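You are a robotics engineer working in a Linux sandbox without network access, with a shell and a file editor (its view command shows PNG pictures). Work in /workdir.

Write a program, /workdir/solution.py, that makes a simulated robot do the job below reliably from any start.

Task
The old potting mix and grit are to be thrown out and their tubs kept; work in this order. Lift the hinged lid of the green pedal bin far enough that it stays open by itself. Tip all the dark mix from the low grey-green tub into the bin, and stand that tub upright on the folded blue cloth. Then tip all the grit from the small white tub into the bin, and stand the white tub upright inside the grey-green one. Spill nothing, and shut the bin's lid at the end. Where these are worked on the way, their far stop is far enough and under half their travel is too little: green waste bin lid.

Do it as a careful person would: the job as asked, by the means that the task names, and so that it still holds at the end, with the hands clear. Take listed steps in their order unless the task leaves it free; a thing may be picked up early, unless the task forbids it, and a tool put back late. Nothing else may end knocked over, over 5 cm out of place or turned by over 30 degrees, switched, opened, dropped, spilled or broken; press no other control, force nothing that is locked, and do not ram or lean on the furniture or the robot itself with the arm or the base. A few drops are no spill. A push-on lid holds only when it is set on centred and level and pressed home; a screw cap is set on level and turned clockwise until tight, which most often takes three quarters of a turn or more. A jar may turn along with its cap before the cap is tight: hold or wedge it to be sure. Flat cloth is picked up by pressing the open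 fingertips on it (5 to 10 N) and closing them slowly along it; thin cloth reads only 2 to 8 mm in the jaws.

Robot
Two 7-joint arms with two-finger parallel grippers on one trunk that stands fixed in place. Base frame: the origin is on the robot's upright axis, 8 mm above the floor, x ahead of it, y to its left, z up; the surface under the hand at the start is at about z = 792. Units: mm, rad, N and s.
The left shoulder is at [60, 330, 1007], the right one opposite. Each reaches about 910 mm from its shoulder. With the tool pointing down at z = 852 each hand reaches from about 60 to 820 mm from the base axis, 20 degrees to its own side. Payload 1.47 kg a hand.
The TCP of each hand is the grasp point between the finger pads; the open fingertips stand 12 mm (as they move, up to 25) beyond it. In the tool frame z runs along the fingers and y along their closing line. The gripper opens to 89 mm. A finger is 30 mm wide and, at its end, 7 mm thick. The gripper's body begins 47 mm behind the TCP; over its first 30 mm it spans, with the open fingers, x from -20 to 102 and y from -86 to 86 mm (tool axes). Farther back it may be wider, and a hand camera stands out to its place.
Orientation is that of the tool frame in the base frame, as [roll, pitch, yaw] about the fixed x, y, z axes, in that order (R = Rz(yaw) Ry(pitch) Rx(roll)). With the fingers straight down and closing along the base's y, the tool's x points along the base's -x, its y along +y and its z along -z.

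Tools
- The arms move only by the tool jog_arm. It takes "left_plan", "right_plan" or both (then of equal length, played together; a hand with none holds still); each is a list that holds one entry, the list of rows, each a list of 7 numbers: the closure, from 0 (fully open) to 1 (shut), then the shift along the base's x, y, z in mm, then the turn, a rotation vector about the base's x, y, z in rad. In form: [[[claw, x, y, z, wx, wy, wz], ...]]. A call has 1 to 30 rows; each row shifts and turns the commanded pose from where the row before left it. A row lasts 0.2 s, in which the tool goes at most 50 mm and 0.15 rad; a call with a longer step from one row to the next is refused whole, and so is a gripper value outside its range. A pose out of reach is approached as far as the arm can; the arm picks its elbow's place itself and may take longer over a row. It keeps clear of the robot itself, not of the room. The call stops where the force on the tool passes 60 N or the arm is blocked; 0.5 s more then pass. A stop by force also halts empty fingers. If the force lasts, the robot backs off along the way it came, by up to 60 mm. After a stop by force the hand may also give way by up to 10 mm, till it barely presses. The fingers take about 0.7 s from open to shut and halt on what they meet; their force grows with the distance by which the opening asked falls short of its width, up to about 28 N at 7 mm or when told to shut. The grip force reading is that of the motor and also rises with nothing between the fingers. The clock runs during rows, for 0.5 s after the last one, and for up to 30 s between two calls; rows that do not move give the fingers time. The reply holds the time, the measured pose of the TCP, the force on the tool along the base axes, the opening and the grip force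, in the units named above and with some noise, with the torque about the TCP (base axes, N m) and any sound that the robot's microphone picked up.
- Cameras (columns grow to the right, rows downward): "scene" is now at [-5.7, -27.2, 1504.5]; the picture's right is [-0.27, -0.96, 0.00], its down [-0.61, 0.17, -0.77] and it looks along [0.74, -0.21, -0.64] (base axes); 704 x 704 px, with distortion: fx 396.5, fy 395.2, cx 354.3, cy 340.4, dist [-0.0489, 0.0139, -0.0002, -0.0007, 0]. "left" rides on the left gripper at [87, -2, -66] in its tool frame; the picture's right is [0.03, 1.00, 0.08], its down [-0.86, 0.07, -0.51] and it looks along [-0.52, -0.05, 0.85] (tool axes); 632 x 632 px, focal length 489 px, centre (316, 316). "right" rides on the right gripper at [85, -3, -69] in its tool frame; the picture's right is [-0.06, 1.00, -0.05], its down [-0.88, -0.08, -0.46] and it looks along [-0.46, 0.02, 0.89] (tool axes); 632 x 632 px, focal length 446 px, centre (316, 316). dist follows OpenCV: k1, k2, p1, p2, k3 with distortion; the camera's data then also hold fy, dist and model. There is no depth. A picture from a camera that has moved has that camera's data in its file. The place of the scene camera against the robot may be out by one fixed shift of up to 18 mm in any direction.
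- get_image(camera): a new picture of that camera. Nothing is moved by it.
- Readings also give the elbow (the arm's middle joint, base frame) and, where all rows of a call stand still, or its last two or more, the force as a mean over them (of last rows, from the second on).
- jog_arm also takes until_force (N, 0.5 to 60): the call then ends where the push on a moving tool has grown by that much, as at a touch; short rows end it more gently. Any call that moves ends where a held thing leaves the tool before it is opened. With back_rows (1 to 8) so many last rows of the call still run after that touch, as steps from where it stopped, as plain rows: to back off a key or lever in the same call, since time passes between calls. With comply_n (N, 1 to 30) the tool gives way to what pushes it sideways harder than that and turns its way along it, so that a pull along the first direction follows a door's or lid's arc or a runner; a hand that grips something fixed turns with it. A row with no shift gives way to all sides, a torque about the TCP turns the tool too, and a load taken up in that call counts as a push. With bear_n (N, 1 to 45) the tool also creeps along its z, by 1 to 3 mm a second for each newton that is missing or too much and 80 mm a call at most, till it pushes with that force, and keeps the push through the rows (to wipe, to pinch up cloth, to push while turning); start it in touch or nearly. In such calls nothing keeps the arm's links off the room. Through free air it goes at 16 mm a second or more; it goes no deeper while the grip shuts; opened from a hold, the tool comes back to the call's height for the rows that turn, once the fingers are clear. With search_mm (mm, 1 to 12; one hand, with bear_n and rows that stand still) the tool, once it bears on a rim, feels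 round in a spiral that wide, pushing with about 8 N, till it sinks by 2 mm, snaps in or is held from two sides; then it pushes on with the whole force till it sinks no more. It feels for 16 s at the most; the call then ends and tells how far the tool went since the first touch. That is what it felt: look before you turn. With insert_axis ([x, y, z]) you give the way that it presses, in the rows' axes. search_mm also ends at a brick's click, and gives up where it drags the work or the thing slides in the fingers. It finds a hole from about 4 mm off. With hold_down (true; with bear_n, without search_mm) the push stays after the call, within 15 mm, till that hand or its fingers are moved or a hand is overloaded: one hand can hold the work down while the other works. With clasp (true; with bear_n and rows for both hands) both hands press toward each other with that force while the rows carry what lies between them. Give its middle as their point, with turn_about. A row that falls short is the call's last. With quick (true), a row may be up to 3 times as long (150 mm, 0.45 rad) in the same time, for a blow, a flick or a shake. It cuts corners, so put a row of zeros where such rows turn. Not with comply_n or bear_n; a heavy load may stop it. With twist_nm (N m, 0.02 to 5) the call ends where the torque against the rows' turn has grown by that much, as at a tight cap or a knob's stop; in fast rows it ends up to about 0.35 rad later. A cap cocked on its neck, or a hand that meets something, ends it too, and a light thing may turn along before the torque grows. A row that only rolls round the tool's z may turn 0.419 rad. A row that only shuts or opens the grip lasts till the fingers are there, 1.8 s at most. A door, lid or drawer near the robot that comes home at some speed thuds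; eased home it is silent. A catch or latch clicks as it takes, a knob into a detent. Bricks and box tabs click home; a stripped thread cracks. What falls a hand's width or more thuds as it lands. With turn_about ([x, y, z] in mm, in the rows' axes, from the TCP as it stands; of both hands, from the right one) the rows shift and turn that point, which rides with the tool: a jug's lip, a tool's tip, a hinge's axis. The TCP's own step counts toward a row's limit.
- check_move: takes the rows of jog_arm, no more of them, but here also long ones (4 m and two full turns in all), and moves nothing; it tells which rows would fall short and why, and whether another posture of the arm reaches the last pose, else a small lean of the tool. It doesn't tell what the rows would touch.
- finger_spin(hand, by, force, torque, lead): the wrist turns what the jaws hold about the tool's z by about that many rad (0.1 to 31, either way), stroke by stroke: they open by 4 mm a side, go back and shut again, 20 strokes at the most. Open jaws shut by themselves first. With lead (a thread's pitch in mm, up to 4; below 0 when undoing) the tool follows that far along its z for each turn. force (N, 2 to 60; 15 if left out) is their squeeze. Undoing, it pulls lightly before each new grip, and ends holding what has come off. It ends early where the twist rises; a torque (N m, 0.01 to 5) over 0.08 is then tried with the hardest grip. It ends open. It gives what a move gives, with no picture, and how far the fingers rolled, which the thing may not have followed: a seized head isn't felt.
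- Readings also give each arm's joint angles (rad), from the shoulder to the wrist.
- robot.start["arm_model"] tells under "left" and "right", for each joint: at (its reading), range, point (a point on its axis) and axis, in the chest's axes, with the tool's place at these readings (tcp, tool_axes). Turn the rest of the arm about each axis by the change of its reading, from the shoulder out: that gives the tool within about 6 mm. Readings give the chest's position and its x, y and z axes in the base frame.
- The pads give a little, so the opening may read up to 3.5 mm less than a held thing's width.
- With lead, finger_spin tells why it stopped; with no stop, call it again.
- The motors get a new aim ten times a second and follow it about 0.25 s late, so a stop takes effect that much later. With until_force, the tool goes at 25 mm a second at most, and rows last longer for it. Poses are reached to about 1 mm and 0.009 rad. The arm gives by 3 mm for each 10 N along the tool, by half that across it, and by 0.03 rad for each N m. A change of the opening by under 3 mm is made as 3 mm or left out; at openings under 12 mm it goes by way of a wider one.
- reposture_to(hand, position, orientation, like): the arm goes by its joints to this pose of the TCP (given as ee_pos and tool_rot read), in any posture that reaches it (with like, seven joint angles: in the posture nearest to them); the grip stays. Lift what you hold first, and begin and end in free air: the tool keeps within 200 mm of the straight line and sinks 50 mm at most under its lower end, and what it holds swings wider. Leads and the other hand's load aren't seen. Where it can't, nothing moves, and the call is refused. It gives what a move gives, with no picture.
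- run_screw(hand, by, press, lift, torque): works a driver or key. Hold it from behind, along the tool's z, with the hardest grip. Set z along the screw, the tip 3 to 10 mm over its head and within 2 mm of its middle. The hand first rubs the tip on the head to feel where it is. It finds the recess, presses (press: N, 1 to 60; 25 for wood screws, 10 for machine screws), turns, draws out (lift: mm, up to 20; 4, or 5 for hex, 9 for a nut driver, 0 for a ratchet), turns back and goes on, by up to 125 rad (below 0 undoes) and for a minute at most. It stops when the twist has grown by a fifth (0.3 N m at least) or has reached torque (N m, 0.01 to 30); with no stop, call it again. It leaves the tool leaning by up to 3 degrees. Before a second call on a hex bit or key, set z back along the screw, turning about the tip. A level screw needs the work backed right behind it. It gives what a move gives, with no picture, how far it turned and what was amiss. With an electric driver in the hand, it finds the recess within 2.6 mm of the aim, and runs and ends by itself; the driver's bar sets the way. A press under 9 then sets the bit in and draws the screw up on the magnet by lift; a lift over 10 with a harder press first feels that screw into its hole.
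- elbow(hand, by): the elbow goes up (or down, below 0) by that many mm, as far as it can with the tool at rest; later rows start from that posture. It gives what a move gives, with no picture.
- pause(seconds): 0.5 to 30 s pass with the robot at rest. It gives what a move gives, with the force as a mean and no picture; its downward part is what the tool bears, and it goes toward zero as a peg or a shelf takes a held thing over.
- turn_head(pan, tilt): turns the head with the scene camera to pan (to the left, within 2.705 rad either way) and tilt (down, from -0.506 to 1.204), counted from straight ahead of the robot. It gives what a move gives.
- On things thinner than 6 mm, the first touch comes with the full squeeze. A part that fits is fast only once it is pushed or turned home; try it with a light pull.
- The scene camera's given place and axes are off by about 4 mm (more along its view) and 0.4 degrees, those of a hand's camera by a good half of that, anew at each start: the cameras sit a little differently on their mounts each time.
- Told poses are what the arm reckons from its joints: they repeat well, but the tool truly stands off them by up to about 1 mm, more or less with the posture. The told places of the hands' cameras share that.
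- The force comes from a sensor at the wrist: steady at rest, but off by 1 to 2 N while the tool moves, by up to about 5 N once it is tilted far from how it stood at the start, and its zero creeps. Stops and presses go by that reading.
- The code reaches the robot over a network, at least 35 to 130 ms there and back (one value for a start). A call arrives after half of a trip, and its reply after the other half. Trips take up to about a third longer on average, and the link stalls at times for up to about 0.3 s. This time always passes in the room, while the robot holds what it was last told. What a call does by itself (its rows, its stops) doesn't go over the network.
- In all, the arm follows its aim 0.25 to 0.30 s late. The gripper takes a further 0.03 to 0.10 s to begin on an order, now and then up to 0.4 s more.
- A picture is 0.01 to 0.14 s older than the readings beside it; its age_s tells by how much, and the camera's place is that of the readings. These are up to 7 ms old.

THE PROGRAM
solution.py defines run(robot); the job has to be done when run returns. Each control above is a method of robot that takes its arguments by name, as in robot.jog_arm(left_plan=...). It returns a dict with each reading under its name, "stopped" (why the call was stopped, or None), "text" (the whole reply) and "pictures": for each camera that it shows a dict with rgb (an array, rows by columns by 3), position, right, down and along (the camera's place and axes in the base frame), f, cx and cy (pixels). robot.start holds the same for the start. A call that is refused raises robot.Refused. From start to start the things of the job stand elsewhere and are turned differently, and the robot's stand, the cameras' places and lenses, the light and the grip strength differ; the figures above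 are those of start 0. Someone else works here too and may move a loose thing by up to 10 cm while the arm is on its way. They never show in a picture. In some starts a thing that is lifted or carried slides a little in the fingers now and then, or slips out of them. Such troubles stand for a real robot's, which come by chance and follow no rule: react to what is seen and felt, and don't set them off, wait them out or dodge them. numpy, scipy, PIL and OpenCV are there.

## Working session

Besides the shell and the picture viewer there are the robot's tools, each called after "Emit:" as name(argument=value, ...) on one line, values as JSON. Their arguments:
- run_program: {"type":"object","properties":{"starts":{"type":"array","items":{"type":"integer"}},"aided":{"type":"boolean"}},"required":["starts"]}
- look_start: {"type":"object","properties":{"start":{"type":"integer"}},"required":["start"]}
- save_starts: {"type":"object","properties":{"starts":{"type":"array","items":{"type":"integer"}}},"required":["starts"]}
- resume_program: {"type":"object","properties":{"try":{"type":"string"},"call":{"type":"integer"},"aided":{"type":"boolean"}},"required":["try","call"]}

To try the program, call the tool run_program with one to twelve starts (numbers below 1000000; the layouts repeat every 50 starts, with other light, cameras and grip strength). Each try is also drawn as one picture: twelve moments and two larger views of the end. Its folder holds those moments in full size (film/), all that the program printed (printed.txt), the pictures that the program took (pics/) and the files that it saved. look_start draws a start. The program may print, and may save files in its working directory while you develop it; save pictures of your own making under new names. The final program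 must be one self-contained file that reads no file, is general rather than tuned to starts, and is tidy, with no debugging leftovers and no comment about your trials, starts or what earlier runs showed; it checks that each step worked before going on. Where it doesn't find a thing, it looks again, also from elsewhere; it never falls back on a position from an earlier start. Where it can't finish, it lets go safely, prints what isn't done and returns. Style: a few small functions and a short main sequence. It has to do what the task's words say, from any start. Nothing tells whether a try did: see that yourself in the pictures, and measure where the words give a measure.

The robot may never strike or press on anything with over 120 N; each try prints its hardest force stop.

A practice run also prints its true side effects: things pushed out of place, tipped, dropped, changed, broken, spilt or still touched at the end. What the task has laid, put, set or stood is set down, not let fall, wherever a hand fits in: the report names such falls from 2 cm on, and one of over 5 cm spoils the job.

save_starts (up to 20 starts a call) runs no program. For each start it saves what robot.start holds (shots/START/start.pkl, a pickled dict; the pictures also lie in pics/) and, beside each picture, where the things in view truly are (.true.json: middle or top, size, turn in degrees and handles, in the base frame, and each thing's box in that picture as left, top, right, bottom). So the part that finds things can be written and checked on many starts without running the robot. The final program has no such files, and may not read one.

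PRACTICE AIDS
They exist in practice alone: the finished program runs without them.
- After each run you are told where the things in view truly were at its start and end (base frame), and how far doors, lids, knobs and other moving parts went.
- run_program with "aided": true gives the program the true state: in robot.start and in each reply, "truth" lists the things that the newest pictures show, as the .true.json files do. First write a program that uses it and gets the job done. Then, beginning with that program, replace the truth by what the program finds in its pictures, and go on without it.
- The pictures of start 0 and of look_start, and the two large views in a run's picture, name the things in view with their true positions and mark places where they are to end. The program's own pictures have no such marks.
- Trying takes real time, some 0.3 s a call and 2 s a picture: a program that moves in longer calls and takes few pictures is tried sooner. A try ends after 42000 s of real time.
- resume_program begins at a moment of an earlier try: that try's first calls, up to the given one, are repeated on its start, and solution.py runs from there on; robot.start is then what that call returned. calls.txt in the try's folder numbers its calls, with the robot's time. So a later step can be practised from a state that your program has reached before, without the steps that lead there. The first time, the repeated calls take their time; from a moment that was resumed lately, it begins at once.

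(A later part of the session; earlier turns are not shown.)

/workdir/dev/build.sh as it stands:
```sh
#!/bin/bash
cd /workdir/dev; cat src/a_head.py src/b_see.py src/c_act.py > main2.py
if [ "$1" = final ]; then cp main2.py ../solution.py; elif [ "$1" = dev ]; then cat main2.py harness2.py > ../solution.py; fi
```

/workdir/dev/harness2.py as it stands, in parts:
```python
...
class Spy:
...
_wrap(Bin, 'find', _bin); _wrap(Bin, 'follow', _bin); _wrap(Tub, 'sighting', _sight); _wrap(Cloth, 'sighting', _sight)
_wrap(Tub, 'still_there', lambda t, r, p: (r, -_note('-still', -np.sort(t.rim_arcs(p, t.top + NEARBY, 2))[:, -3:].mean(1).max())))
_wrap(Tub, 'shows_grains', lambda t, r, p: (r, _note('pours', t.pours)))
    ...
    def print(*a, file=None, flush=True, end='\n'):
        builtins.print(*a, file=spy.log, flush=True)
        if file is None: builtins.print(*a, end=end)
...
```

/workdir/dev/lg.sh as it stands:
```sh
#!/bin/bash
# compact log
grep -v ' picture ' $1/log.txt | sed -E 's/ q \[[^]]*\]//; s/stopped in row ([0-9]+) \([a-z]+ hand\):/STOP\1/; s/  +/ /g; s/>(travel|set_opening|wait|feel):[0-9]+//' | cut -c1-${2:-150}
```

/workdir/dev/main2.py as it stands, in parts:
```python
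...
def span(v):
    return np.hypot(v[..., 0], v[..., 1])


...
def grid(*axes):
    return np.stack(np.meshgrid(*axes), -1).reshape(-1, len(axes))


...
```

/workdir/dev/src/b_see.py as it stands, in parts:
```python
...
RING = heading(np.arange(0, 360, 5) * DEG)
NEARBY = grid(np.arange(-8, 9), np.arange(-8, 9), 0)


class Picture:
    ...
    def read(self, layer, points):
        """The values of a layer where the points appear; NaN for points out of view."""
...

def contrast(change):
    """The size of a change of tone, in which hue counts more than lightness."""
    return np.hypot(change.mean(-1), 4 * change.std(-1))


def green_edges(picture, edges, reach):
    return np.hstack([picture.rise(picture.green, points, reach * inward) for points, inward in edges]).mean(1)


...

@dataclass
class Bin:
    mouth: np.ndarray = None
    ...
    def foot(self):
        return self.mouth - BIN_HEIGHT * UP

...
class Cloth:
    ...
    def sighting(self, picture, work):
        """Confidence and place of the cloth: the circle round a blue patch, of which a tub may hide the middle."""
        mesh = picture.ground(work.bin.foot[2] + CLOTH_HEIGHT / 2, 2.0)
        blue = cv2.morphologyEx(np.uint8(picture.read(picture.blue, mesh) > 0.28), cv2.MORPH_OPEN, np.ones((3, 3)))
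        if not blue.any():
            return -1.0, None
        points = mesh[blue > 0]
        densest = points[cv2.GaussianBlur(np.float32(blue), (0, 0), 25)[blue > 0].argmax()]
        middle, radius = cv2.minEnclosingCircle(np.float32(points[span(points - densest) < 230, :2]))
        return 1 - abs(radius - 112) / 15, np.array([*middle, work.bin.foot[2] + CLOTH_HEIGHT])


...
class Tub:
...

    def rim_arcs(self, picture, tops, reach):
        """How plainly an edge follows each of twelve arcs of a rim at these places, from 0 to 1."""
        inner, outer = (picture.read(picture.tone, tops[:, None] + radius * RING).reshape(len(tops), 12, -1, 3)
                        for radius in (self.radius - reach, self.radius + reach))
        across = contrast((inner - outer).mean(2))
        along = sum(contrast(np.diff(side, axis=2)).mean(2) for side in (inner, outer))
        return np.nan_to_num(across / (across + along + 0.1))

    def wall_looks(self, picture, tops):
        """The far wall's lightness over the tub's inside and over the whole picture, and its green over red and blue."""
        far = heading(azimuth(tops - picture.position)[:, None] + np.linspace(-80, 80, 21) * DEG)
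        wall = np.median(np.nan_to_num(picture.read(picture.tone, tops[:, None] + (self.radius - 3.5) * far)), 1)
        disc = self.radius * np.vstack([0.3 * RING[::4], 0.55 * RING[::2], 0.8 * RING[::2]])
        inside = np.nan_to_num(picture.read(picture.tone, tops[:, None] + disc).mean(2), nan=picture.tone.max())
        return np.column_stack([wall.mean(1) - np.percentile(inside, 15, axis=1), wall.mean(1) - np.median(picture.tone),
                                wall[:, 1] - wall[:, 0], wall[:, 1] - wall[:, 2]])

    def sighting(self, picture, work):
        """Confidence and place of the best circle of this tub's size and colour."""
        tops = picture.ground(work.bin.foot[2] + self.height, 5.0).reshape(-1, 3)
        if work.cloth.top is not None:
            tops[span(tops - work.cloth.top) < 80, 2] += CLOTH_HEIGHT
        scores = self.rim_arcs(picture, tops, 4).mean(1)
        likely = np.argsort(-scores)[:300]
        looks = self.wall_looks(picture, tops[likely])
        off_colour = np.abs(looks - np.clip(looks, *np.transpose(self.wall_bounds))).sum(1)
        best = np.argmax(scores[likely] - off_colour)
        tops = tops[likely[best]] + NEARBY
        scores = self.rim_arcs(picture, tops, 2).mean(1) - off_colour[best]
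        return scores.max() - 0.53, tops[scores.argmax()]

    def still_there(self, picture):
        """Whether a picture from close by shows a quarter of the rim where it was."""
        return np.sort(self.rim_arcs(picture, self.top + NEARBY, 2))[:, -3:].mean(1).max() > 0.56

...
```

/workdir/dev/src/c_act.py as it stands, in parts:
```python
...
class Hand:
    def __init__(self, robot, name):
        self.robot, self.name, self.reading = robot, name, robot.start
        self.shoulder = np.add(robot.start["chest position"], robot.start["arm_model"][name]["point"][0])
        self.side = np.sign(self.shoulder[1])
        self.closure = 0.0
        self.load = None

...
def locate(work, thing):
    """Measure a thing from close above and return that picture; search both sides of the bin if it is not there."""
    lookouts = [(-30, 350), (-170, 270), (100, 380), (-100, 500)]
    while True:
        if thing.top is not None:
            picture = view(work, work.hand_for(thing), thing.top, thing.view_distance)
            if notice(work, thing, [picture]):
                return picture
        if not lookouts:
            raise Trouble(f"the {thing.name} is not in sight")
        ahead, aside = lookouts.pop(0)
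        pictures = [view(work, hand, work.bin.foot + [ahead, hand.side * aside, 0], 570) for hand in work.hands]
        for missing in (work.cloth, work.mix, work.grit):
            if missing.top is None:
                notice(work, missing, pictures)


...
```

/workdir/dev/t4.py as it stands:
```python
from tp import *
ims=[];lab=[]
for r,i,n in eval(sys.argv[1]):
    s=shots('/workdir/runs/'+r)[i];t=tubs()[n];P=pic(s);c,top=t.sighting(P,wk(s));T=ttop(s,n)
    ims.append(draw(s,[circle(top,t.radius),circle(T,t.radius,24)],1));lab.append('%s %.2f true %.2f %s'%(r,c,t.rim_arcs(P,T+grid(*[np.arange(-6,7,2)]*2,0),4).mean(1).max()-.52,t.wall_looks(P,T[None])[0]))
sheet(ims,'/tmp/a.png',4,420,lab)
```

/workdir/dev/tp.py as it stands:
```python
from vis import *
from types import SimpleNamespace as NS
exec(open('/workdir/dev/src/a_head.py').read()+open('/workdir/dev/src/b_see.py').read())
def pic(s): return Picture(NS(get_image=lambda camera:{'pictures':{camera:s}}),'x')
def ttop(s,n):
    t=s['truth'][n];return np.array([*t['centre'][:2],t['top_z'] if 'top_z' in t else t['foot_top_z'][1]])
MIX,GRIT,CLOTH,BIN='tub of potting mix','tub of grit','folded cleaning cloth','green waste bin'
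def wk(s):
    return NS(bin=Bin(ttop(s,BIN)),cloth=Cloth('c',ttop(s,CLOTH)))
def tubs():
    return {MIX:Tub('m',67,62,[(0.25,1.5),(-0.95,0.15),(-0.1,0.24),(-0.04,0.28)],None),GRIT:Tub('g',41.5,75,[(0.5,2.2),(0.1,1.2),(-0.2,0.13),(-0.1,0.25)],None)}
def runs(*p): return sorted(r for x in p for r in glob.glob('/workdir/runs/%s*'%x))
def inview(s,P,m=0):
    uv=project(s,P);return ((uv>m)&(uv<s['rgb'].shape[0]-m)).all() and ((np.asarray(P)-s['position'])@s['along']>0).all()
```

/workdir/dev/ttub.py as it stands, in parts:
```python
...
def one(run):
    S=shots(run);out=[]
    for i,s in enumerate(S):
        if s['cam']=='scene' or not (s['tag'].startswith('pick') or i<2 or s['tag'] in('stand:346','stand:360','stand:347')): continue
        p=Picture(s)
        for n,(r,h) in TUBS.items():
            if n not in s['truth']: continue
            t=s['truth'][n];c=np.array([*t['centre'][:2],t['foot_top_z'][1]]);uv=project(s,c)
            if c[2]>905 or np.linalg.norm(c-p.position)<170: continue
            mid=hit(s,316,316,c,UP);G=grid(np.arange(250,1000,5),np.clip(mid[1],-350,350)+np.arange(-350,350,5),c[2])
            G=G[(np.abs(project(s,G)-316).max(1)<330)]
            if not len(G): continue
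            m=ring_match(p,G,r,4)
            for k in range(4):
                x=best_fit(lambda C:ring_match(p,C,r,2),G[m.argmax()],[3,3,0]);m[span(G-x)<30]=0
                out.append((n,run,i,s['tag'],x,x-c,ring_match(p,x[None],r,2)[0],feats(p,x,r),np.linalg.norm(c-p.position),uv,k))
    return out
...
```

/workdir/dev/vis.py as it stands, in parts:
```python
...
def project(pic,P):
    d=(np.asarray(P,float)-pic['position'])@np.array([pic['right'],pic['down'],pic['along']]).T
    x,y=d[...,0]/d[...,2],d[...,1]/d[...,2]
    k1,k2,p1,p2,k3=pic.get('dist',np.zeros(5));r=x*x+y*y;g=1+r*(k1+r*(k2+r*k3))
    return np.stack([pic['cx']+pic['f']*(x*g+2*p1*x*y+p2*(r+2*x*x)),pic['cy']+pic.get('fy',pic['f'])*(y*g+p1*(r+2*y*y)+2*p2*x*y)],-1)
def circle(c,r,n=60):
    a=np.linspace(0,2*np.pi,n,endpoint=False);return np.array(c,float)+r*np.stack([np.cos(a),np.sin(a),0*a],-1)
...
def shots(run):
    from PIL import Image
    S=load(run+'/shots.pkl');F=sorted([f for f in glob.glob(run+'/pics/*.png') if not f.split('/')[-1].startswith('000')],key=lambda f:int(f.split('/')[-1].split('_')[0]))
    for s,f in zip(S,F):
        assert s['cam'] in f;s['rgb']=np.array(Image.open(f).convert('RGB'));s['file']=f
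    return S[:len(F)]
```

Emit:
run_program(starts=[23,24,25,30], aided=true)

```text
start 23: the program ran to its end; ended at 348 s after 217 calls; force stops 0; side effects: none; picture: runs/011_start23/film.png
truly, at the start (base frame, mm): green waste bin lid middle [568.0, 46.0, 1162.0], turned to -0.0 degrees (shut 0.0, open 94.0); tub of potting mix middle [700.0, -299.0, 830.0], turned -85.0 degrees; green waste bin middle [569.0, 46.0, 971.0], turned -73.0 degrees; folded cleaning cloth middle [394.0, -276.0, 808.0]; tub of grit middle [503.0, 566.0, 836.0], turned -129.0 degrees; soil tub top [700.0, -299.0, 802.0], turned -85.0 degrees
truly, at the end (base frame, mm): green waste bin lid middle [570.0, 43.0, 1162.0], turned to -0.0 degrees (shut 0.0, open 94.0); tub of potting mix middle [398.0, -275.0, 845.0], turned -47.0 degrees; green waste bin middle [571.0, 44.0, 971.0], turned -74.0 degrees; folded cleaning cloth middle [394.0, -276.0, 807.0]; tub of grit middle [400.0, -278.0, 856.0], turned 105.0 degrees; soil tub top [400.0, -275.0, 818.0], turned -47.0 degrees
truly, parts that move: green waste bin lid turns from 0 (shut) to 94 (open) degrees: -0 at the start, -0 to 94 on the way, -0 at the end; green waste bin pedal turns from 0 (shut) to 6 (open) degrees: -0 at the start, -0 to -0 on the way, -0 at the end
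Done.
bin=2.01 yaw=1.37 lid=2.91 blue=5.81 grey=2.64 whit=4.61 -still=-0.68 follow=1.87 pours=2

start 24: the program ran to its end; ended at 324 s after 207 calls; force stops 0; side effects: none; picture: runs/011_start24/film.png
truly, at the start (base frame, mm): green waste bin lid middle [676.0, 76.0, 1171.0], turned to -0.0 degrees (shut 0.0, open 94.0); tub of potting mix middle [808.0, -171.0, 839.0], turned 176.0 degrees; green waste bin middle [677.0, 76.0, 981.0], turned -69.0 degrees; folded cleaning cloth middle [602.0, -406.0, 818.0]; tub of grit middle [545.0, 433.0, 846.0], turned -85.0 degrees
truly, at the end (base frame, mm): green waste bin lid middle [677.0, 77.0, 1171.0], turned to -0.0 degrees (shut 0.0, open 94.0); tub of potting mix middle [609.0, -401.0, 853.0], turned 152.0 degrees; green waste bin middle [678.0, 78.0, 981.0], turned -69.0 degrees; folded cleaning cloth middle [603.0, -406.0, 816.0]; tub of grit middle [613.0, -407.0, 864.0], turned -104.0 degrees; soil tub top [609.0, -401.0, 826.0], turned 152.0 degrees
truly, parts that move: green waste bin lid turns from 0 (shut) to 94 (open) degrees: -0 at the start, -0 to 94 on the way, -0 at the end; green waste bin pedal turns from 0 (shut) to 6 (open) degrees: -0 at the start, -0 to -0 on the way, -0 at the end
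Trouble: the tub is not in the fingers
Done.
bin=4.66 yaw=0.65 lid=0.29 blue=6.96 grey=3.63 whit=8.43 -still=-0.67 follow=3.93 pours=1

start 25: the program ran to its end; ended at 777 s after 526 calls; force stops 0; side effects: none; picture: runs/011_start25/film.png
truly, at the start (base frame, mm): green waste bin lid middle [575.0, -9.0, 1172.0], turned to -0.0 degrees (shut 0.0, open 94.0); tub of potting mix middle [724.0, -327.0, 840.0], turned 90.0 degrees; green waste bin middle [576.0, -9.0, 981.0], turned -95.0 degrees; folded cleaning cloth middle [499.0, -323.0, 818.0]; tub of grit middle [376.0, 130.0, 846.0], turned 177.0 degrees; soil tub top [724.0, -327.0, 813.0], turned 90.0 degrees
truly, at the end (base frame, mm): green waste bin lid middle [723.0, -22.0, 1283.0], turned to 94.0 degrees (shut 0.0, open 94.0); tub of potting mix middle [506.0, -310.0, 854.0], turned 84.0 degrees; green waste bin middle [576.0, -9.0, 981.0], turned -95.0 degrees; folded cleaning cloth middle [499.0, -322.0, 817.0]; tub of grit middle [513.0, -317.0, 864.0], turned 149.0 degrees; soil tub top [506.0, -310.0, 827.0], turned 84.0 degrees
truly, parts that move: green waste bin lid turns from 0 (shut) to 94 (open) degrees: -0 at the start, -0 to 94 on the way, 94 at the end; green waste bin pedal turns from 0 (shut) to 6 (open) degrees: -0 at the start, -0 to -0 on the way, -0 at the end
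Trouble: the grey-green tub is not in sight
Trouble: the grey-green tub is not in sight
Trouble: the grey-green tub is not in sight
Trouble: the grey-green tub is not in sight
Trouble: the grey-green tub is not in sight
Trouble: the grey-green tub is not in sight
Not done: tip out the white tub and stand it in the grey-green one; shut the bin
bin=7.76 yaw=0.85 lid=2.36 blue=7.76 grey=13.89 -still=-0.75 follow=6.73 pours=1 whit=7.28

start 30: the program ran to its end; ended at 443 s after 278 calls; force stops 0; side effects: none; picture: runs/011_start30/film.png
truly, at the start (base frame, mm): green waste bin lid middle [649.0, 35.0, 1169.0], turned to -0.0 degrees (shut 0.0, open 94.0); tub of potting mix middle [766.0, -220.0, 837.0], turned 145.0 degrees; green waste bin middle [649.0, 35.0, 978.0], turned -67.0 degrees; folded cleaning cloth middle [545.0, -389.0, 815.0]; tub of grit middle [624.0, 314.0, 843.0], turned 73.0 degrees; soil tub top [766.0, -220.0, 810.0], turned 145.0 degrees
truly, at the end (base frame, mm): green waste bin lid middle [649.0, 40.0, 1169.0], turned to -0.0 degrees (shut 0.0, open 94.0); tub of potting mix middle [545.0, -386.0, 851.0], turned 123.0 degrees; green waste bin middle [650.0, 40.0, 978.0], turned -70.0 degrees; folded cleaning cloth middle [545.0, -389.0, 814.0]; tub of grit middle [547.0, -393.0, 861.0], turned 23.0 degrees; soil tub top [545.0, -386.0, 824.0], turned 123.0 degrees
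truly, parts that move: green waste bin lid turns from 0 (shut) to 94 (open) degrees: -0 at the start, -0 to 94 on the way, -0 at the end; green waste bin pedal turns from 0 (shut) to 6 (open) degrees: -0 at the start, -0 to -0 on the way, -0 at the end
Trouble: the white tub is no longer where it was seen
Done.
bin=5.55 yaw=1.03 lid=0.9 blue=4.88 grey=3.15 whit=4.13 -still=-0.53 follow=4.87 pours=2
```

```bash
cd /workdir && dev/lg.sh runs/011_start24 230 | grep -B14 -A10 'Trouble' ; echo =======; dev/lg.sh runs/011_start30 150 | grep -B8 -A4 'Trouble'; echo ======; grep '#' runs/011_start25/log.txt | head -42 | cut -c5-; for s in 23 30; do grep -B3 'shows_grains' runs/011_start$s/log.txt | grep 'picture\|shows'; done; grep picture runs/011_start25/log.txt | sed -n 26,36p
```

```text
132 t211 put_away:670>pick:589 R [ 457. 225. 1051.] F [-0.1 0.4 0.1] w 29.7 
134 t214 put_away:670>pick:590 R [494. 277. 929.] F [ 0. 0.6 -0.1] w 29.7 
 # Tub still_there (np.True_, 0.87)
136 t217 put_away:670>pick:591 R [494. 277. 898.] F [-0.2 0.5 -0.2] w 29.7 
 # Tub still_there (np.True_, 0.84)
138 t218 put_away:670>pick:593 R [494. 277. 898.] F [-0.1 0.4 -0.1] w 11.7 
140 t219 put_away:670>pick:594 R [489. 280. 898.] F [-0.1 0.2 0. ] w 11.7 
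 * tub of grit [523. 259. 846. 0.]
141 t221 put_away:670>pick:595 R [489. 280. 881.] F [0. 0.4 0.2] w 11.7 
 * tub of grit [520. 263. 846. 0.]
142 t222 put_away:670>pick:597 R [490. 280. 882.] F [0.3 0.1 1.4] w 10.8 
 * INHAND right tub of grit [-19. 35. 31.] w 10.8 put_away:670>pick:597
144 t224 put_away:670>pick:598 R [488. 280. 939.] F [ 0. 0.5 -0.1] w 0.0 STOP5 the held thing left the tool; the commanded pose is now the 
 * tub of grit [518. 277. 846. 0.]
Trouble: the tub is not in the fingers
145 t225 back_off:697 R [489. 280. 939.] F [ 0. 0.5 -0.1] w 30.0 
147 t227 back_off:698 R [ 490. 280. 1017.] F [ 0. 0.6 -0.2] w 30.0 
148 t232 back_off:701>see_bin:452>rest:389 R [ 251. -203. 1338.] F [0.1 1.2 0.2] w 30.0 
149 t233 see_bin:452>rest:393 R [ 251. -203. 1338.] F [0. 0.8 0.2] w 88.8 
 # Bin find (True, array([2.26, 0.47, 3.62]), 0.5, -0.3)
153 t238 put_away:662>locate:483>view:467 R [ 557. -433. 1214.] F [ 0.1 -0.1 -0.1] w 88.8 
 # Cloth sighting ('blue cloth', 0.51, array([-0.09, 2.18, 3.62]))
156 t240 put_away:665>locate:483>view:467 R [ 562. -433. 1064.] F [0. 0. 0.2] w 88.8 
 # Tub sighting ('grey-green tub', 0.09, array([ 1.71, -2.43, 3.62]))
159 t247 put_away:665>locate:483>view:467 R [ 454. 226. 1051.] F [-0.1 0.5 0. ] w 88.8 
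=======
 # Tub sighting ('grey-green tub', 0.14, array([-1.21, -2.04, -1.28]))
168 t282 put_away:665>locate:483>view:467 R [ 438. 191. 1048.] F [ 0. 0.1 -0.1] w 88.3 
 # Tub sighting ('white tub', 0.26, array([-0.68, -0.92, -0.28]))
170 t283 put_away:670>pick:589 R [ 438. 191. 1047.] F [ 0.1 0. -0.1] w 29.5 
172 t285 put_away:670>pick:590 R [472. 236. 922.] F [ 0.1 -0.1 0. ] w 29.5 
 * tub of grit [583. 221. 843. 0.]
 * tub of grit [586. 221. 843. 0.]
 # Tub still_there (np.False_, 0.53)
Trouble: the white tub is no longer where it was seen
174 t286 back_off:697 R [472. 236. 922.] F [ 0. -0.1 -0.2] w 29.5 
176 t288 back_off:698 R [ 472. 237. 1003.] F [ 0. -0.2 -0.2] w 29.5 
177 t293 back_off:701>see_bin:452>rest:389 R [ 256. -208. 1331.] F [0.1 0.3 0. ] w 29.5 
178 t294 see_bin:452>rest:393 R [ 255. -208. 1332.] F [-0.3 0.1 0.2] w 88.8 
======
 Bin find (True, array([11.74, -2.4 ,  5.65]), 0.2, 0.1)
 Bin find (True, array([-1.96,  3.82,  5.94]), -0.1, -0.4)
 Bin find (True, array([-2.61,  1.93,  7.04]), -0.1, -0.3)
 Bin find (True, array([-1.31,  3.38,  4.52]), 0.7, -1.9)
 Cloth sighting ('blue cloth', -3.3, array([ 112.6 , 1063.38,    4.52]))
 Cloth sighting ('blue cloth', 0.38, array([2.65, 6.97, 4.52]))
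 Tub sighting ('grey-green tub', -0.27, array([-326.85,  369.28,    4.52]))
 Tub sighting ('grey-green tub', 0.13, array([2.79, 2.94, 4.52]))
 Tub sighting ('white tub', -0.06, array([234.67, 328.92,   4.52]))
 Tub sighting ('white tub', -0.32, array([ 492.68, -279.84,    4.52]))
 Cloth sighting ('blue cloth', 0.38, array([1.42, 7.63, 4.52]))
 Tub sighting ('grey-green tub', 0.08, array([3.11, 2.29, 4.52]))
 Tub still_there (np.True_, 0.78)
 Tub still_there (np.True_, 0.75)
 Bin follow (True, array([-1.12,  2.8 ,  4.52]), 0.7, -1.9)
 Tub sighting ('grey-green tub', 0.01, array([3.71, 1.09, 6.52]))
 Tub shows_grains (np.False_, 1.0)
 Cloth sighting ('blue cloth', 0.32, array([1.28, 5.59, 4.52]))
 Tub sighting ('grey-green tub', 0.0, array([2.66, 0.37, 6.52]))
 Cloth sighting ('blue cloth', 0.38, array([1.43, 7.08, 4.52]))
 Tub sighting ('grey-green tub', -0.0, array([ 6.12, -3.52,  6.52]))
 Tub sighting ('grey-green tub', -0.29, array([-108.15,  353.95,  -12.48]))
 Tub sighting ('grey-green tub', 0.12, array([ 7.17, -0.07,  6.52]))
 Tub sighting ('white tub', -0.06, array([235.4 , 329.55,   4.52]))
 Tub sighting ('white tub', -0.31, array([ 493.03, -278.9 ,    4.52]))
 Tub sighting ('grey-green tub', 0.01, array([1.95, 0.07, 6.52]))
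 Tub sighting ('white tub', -0.1, array([235.19, 329.07,   4.52]))
 Tub sighting ('white tub', -0.39, array([  68.79, -184.85,    4.52]))
 Tub sighting ('white tub', 0.19, array([2.83, 1.87, 4.52]))
 Tub sighting ('white tub', -0.22, array([ 36.13, -64.7 ,   4.52]))
 Tub sighting ('white tub', 0.25, array([0.96, 3.18, 4.52]))
 Tub still_there (np.True_, 0.87)
 Tub still_there (np.True_, 0.86)
 Bin follow (True, array([-1.66,  6.52,  4.52]), 0.7, -1.9)
 Tub sighting ('white tub', 0.28, array([2.73, 2.87, 4.52]))
 Tub shows_grains (np.False_, 1.0)
 Cloth sighting ('blue cloth', 0.32, array([2.08, 5.8 , 4.52]))
 Tub sighting ('grey-green tub', 0.0, array([ 1.76, -0.  ,  6.52]))
 Tub sighting ('white tub', 0.3, array([-3.12,  6.58,  4.52]))
 Tub still_there (np.True_, 0.87)
 Tub still_there (np.True_, 0.84)
 Cloth sighting ('blue cloth', 0.33, array([2.44, 5.99, 4.52]))
71 put_away:674>locate:483>view:468 picture 14 right
   # Tub shows_grains (np.True_, 1.0)
109 put_away:674>locate:483>view:468 picture 20 right
   # Tub shows_grains (np.False_, 2.0)
158 put_away:674>locate:483>view:468 picture 29 left
   # Tub shows_grains (np.False_, 1.0)
71 put_away:674>locate:483>view:468 picture 14 right
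   # Tub shows_grains (np.True_, 1.0)
109 put_away:674>locate:483>view:468 picture 20 right
   # Tub shows_grains (np.False_, 2.0)
158 put_away:674>locate:483>view:468 picture 29 left
   # Tub shows_grains (np.False_, 1.0)
117 put_away:665>locate:489>view:468 picture 25 right
122 put_away:665>locate:483>view:468 picture 26 left
126 put_away:670>pick:591 picture 27 left
128 put_away:670>pick:591 picture 28 left
138 put_away:672>pour:621 picture 29 right
154 put_away:674>locate:483>view:468 picture 30 left
159 put_away:662>locate:483>view:468 picture 31 right
162 put_away:665>locate:483>view:468 picture 32 right
165 put_away:665>locate:483>view:468 picture 33 right
169 put_away:670>pick:591 picture 34 right
171 put_away:670>pick:591 picture 35 right
```

```bash
cd /workdir/dev && sed -i "s/^def tubs():/def tubs():\n    import re;src=open('\/workdir\/dev\/src\/c_act.py').read();self=NS(cloth=None,mix=None);L=dict(globals(),self=self)\n    return {n:eval(re.search('self.%s = (.*)'%k,src)[1],L) for n,k in((MIX,'mix'),(GRIT,'grit'))}\ndef tubs0():/" tp.py && python3 t4.py "[('011_start23',14,MIX),('011_start30',14,MIX),('011_start25',7,GRIT),('011_start25',8,MIX),('011_start25',10,MIX),('011_start25',14,MIX),('011_start25',37,MIX),('011_start24',10,MIX)]"
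```

```text
(no output)
```

View /tmp/a.png

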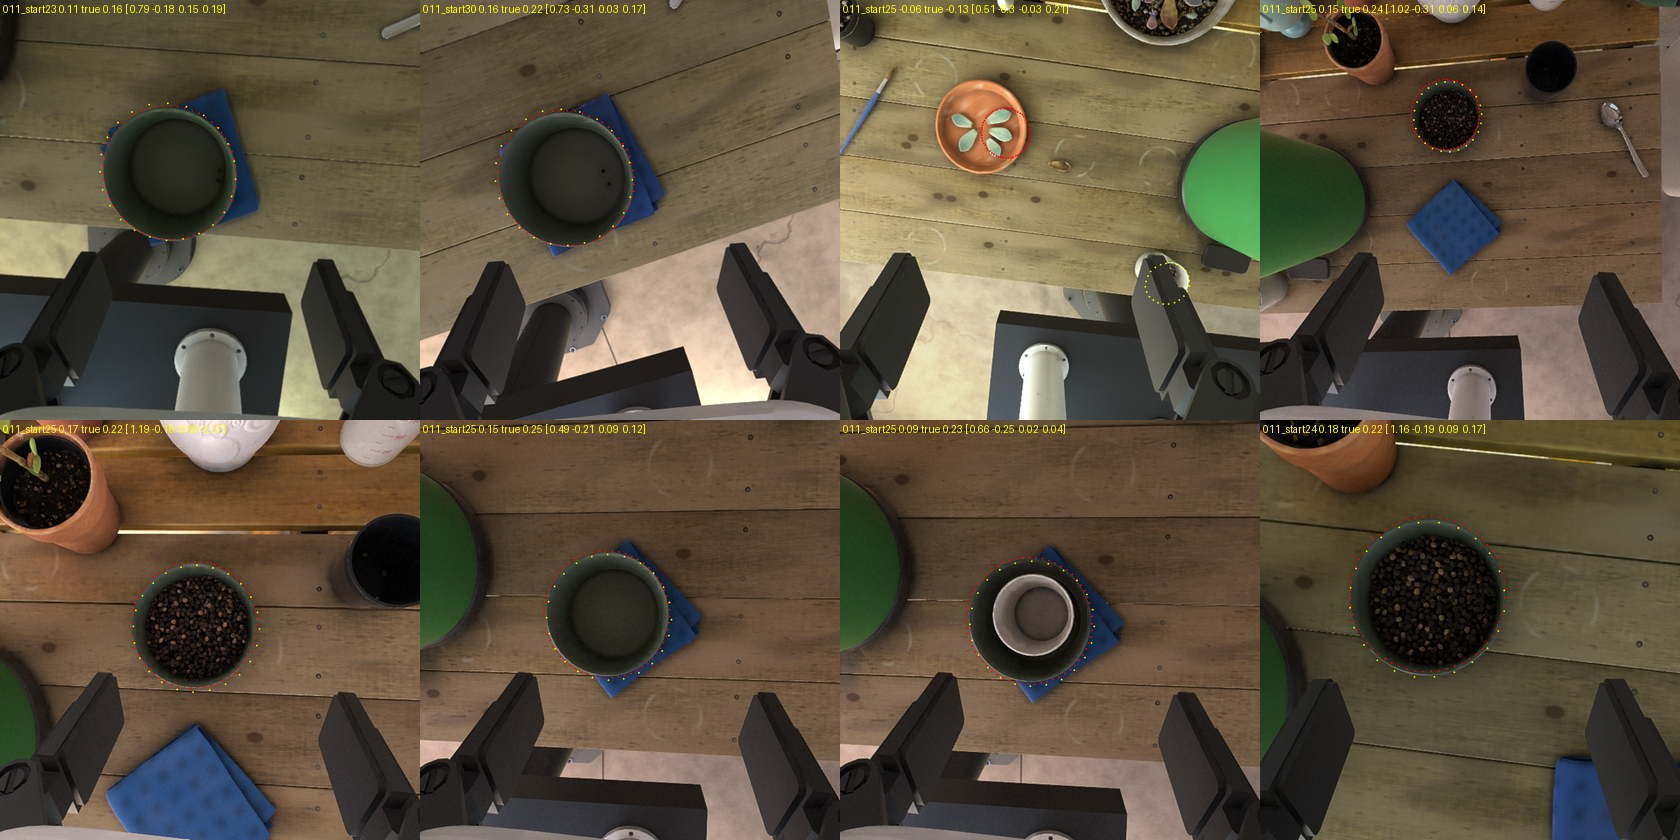

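```bash
cd /workdir/dev && cat > ed.py <<'E'
class Ed:
    def __init__(s,p): s.p='/workdir/dev/'+p;s.s=open(s.p).read()
    def __enter__(s): return s
    def __exit__(s,t,*a):
        if t is None: open(s.p,'w').write(s.s)
    def rep(s,a,b):
        assert s.s.count(a)==1,(s.s.count(a),a)
        s.s=s.s.replace(a,b)
    def between(s,a,b,new):
        i=s.s.index(a);j=s.s.index(b,i);s.s=s.s[:i]+new+s.s[j:]
E
python3 - <<'E'
from ed import Ed
with Ed('src/b_see.py') as e:
    e.between('    def rim_arcs','    def wall_looks','''    def rims_near(self, picture, top):
        """Places round a point, and the arcs' scores there for rims of about this tub's size."""
        tops = top + grid(np.arange(-8, 9), np.arange(-8, 9), 0)
        return tops, np.array([rim_arcs(picture, tops, self.radius * scale, 2) for scale in np.linspace(0.94, 1.04, 7)])

''')
    e.rep('''@dataclass
class Tub:''','''def rim_arcs(picture, tops, radius, reach):
    """How plainly an edge follows each of twelve arcs of level circles, from 0 to 1."""
    def contrast(change):
        return np.hypot(change.mean(-1), 4 * change.std(-1))
    inner, outer = (picture.read(picture.tone, tops[:, None] + each * RING).reshape(len(tops), 12, -1, 3)
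                    for each in (radius - reach, radius + reach))
    across = contrast((inner - outer).mean(2))
    along = sum(contrast(np.diff(side, axis=2)).mean(2) for side in (inner, outer))
    return np.nan_to_num(across / (across + along + 0.1))


@dataclass
class Tub:''')
    e.between('def contrast(change):\n    """','def green_edges','')
    e.rep('self.rim_arcs(picture, tops, 4)','rim_arcs(picture, tops, self.radius, 4)')
    e.between('        tops = tops[likely[best]] + NEARBY','    def still_there','''        tops, arcs = self.rims_near(picture, tops[likely[best]])
        scores = arcs.mean(2).max(0)
        return scores.max() - off_colour[best] - 0.55, tops[scores.argmax()]

''')
    e.rep('np.sort(self.rim_arcs(picture, self.top + NEARBY, 2))[:, -3:].mean(1).max() > 0.56','np.sort(self.rims_near(picture, self.top)[1])[..., -3:].mean(2).max() > 0.6')
with Ed('src/c_act.py') as e:
    e.rep('[(-30, 350), (-170, 270), (100, 380), (-100, 500)]','[(-120, 330), (70, 380), (-210, 260), (-100, 500)]')
with Ed('harness2.py') as e:
    e.rep('np.sort(t.rim_arcs(p, t.top + NEARBY, 2))[:, -3:].mean(1).max()','np.sort(t.rims_near(p, t.top)[1])[..., -3:].mean(2).max()')
with Ed('t4.py') as e:
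    e.rep("t.rim_arcs(P,T+grid(*[np.arange(-6,7,2)]*2,0),4).mean(1).max()-.52","t.rims_near(P,T)[1].mean(2).max()-.55")
E
cat > t2.py <<'E'
from tp import *
from multiprocessing import Pool
def one(r):
    O=[];rng=np.random.default_rng(0)
    for i,s in enumerate(shots(r)[:60]):
        if s['cam']=='scene' or s['along'][2]>-.85 or not (s['tag'].startswith(('pick','stand:36')) or 'view' in s['tag']) or GRIT not in s['truth']: continue
        w=wk(s);h=s['position'][2]-w.bin.foot[2];w.bin.mouth[2]+=rng.uniform(-7,7)
        if h<290 or h>610: continue
        P=pic(s)
        for n,t in list(tubs().items())+[(CLOTH,Cloth('c'))]:
            T=ttop(s,n);c,top=t.sighting(P,w);e=span(top-T) if top is not None else 999;u,v=project(s,T)
            O.append((n,r[-11:],i,round(h),bool(inview(s,circle(T,getattr(t,'radius',110))) and (v<350 or abs(u-316)<70)),round(float(c),2),round(e),t.wall_looks(P,top[None])[0] if n!=CLOTH else 0))
    return O
O=sum(Pool(2).map(one,runs(*sys.argv[1:])),[])
for n in (MIX,GRIT,CLOTH):
    o=[x for x in O if x[0]==n];print(n)
    T=[x for x in o if x[4]];print(' in view',len(T),'conf',np.percentile([x[5] for x in T],[0,5,50]),'err',np.percentile([x[6] for x in T],[50,95,100]))
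    for x in sorted(T,key=lambda x:x[5])[:4]: print('  ',*x[1:])
    if n!=CLOTH: print(np.percentile([x[7] for x in T if x[6]<10],[0,3,50,97,100],axis=0).T)
    print(' false')
    for x in sorted([x for x in o if x[6]>14],key=lambda x:-x[5])[:4]: print('  ',*x[1:])
E
time python3 t2.py 009 010 011
```

```text
tub of potting mix
 in view 143 conf [-0.02  0.12  0.16] err [3.  6.9 9. ]
   009_start10 10 500 True -0.02 6 [ 1.14 -0.47 -0.03  0.09]
   010_start16 23 356 True 0.09 4 [ 0.54 -0.31  0.08  0.18]
   009_start10 11 335 True 0.11 3 [ 1.06 -0.6   0.01  0.15]
   009_start12 10 501 True 0.11 4 [ 1.02 -0.2  -0.04  0.15]
[[ 0.31  0.33  0.65  1.27  1.34]
 [-0.88 -0.62 -0.34  0.02  0.09]
 [-0.07 -0.03  0.06  0.14  0.16]
 [ 0.02  0.07  0.15  0.25  0.26]]
 false
   /009_start7 25 341 False -0.08 526 [ 0.47 -0.29 -0.08  0.04]
   /009_start7 39 342 False -0.08 559 [-0.13 -0.91 -0.04  0.11]
   011_start24 26 347 False -0.16 637 [ 0.67 -0.09 -0.1   0.17]
   /009_start2 24 489 False -0.17 959 [ 0.23 -0.04 -0.37  0.32]
tub of grit
 in view 127 conf [0.15 0.2  0.27] err [3. 7. 9.]
   /009_start6 24 486 True 0.15 3 [0.91 0.05 0.04 0.15]
   011_start23 29 345 True 0.18 0 [0.84 0.31 0.01 0.13]
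   /009_start5 24 487 True 0.19 5 [ 1.29  0.36 -0.09  0.04]
   010_start15 25 346 True 0.19 2 [ 1.35  0.19 -0.03  0.07]
[[ 0.57  0.66  1.1   1.75  1.88]
 [ 0.05  0.15  0.45  0.65  0.71]
 [-0.16 -0.11 -0.03  0.06  0.1 ]
 [-0.06 -0.01  0.07  0.15  0.2 ]]
 false
   010_start17 10 489 False -0.04 570 [0.4  0.67 0.17 0.06]
   011_start25 7 576 False -0.04 406 [ 0.36  0.22 -0.35  0.21]
   011_start25 19 576 False -0.04 406 [ 0.32  0.16 -0.32  0.35]
   011_start25 22 576 False -0.04 406 [ 0.31  0.15 -0.33  0.39]
folded cleaning cloth
 in view 106 conf [0.25 0.32 0.53] err [5. 7. 9.]
   011_start25 54 352 True 0.25 5 0
   011_start25 14 351 True 0.32 5 0
   011_start25 15 498 True 0.32 7 0
   011_start25 20 571 True 0.32 7 0
 false
   010_start16 10 500 False -0.15 20 0
   010_start22 10 492 False -0.25 23 0
   /009_start8 10 497 False -0.66 26 0
   /009_start3 11 334 False -0.67 30 0
real	2m10.748s
user	3m53.746s
sys	0m6.612s
```

```bash
cd /workdir/dev && python3 - <<'E'
from ed import Ed
with Ed('src/b_see.py') as e:
    e.rep('NEARBY = grid(np.arange(-8, 9), np.arange(-8, 9), 0)\n','')
    e.rep('abs(radius - 112) / 15','abs(radius - 119) / 16');e.rep('- 0.55, tops','- 0.54, tops')
E
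python3 - <<'E'
from tp import *
print([round(Cloth('c').sighting(pic(s),wk(s))[0],2) for r in runs('011') for s in shots(r)[9:16:6]])
E
./build.sh dev
```

```text
[0.28, 0.28, 0.19, 0.16, -0.01, -0.01, 0.16, 0.15]
```

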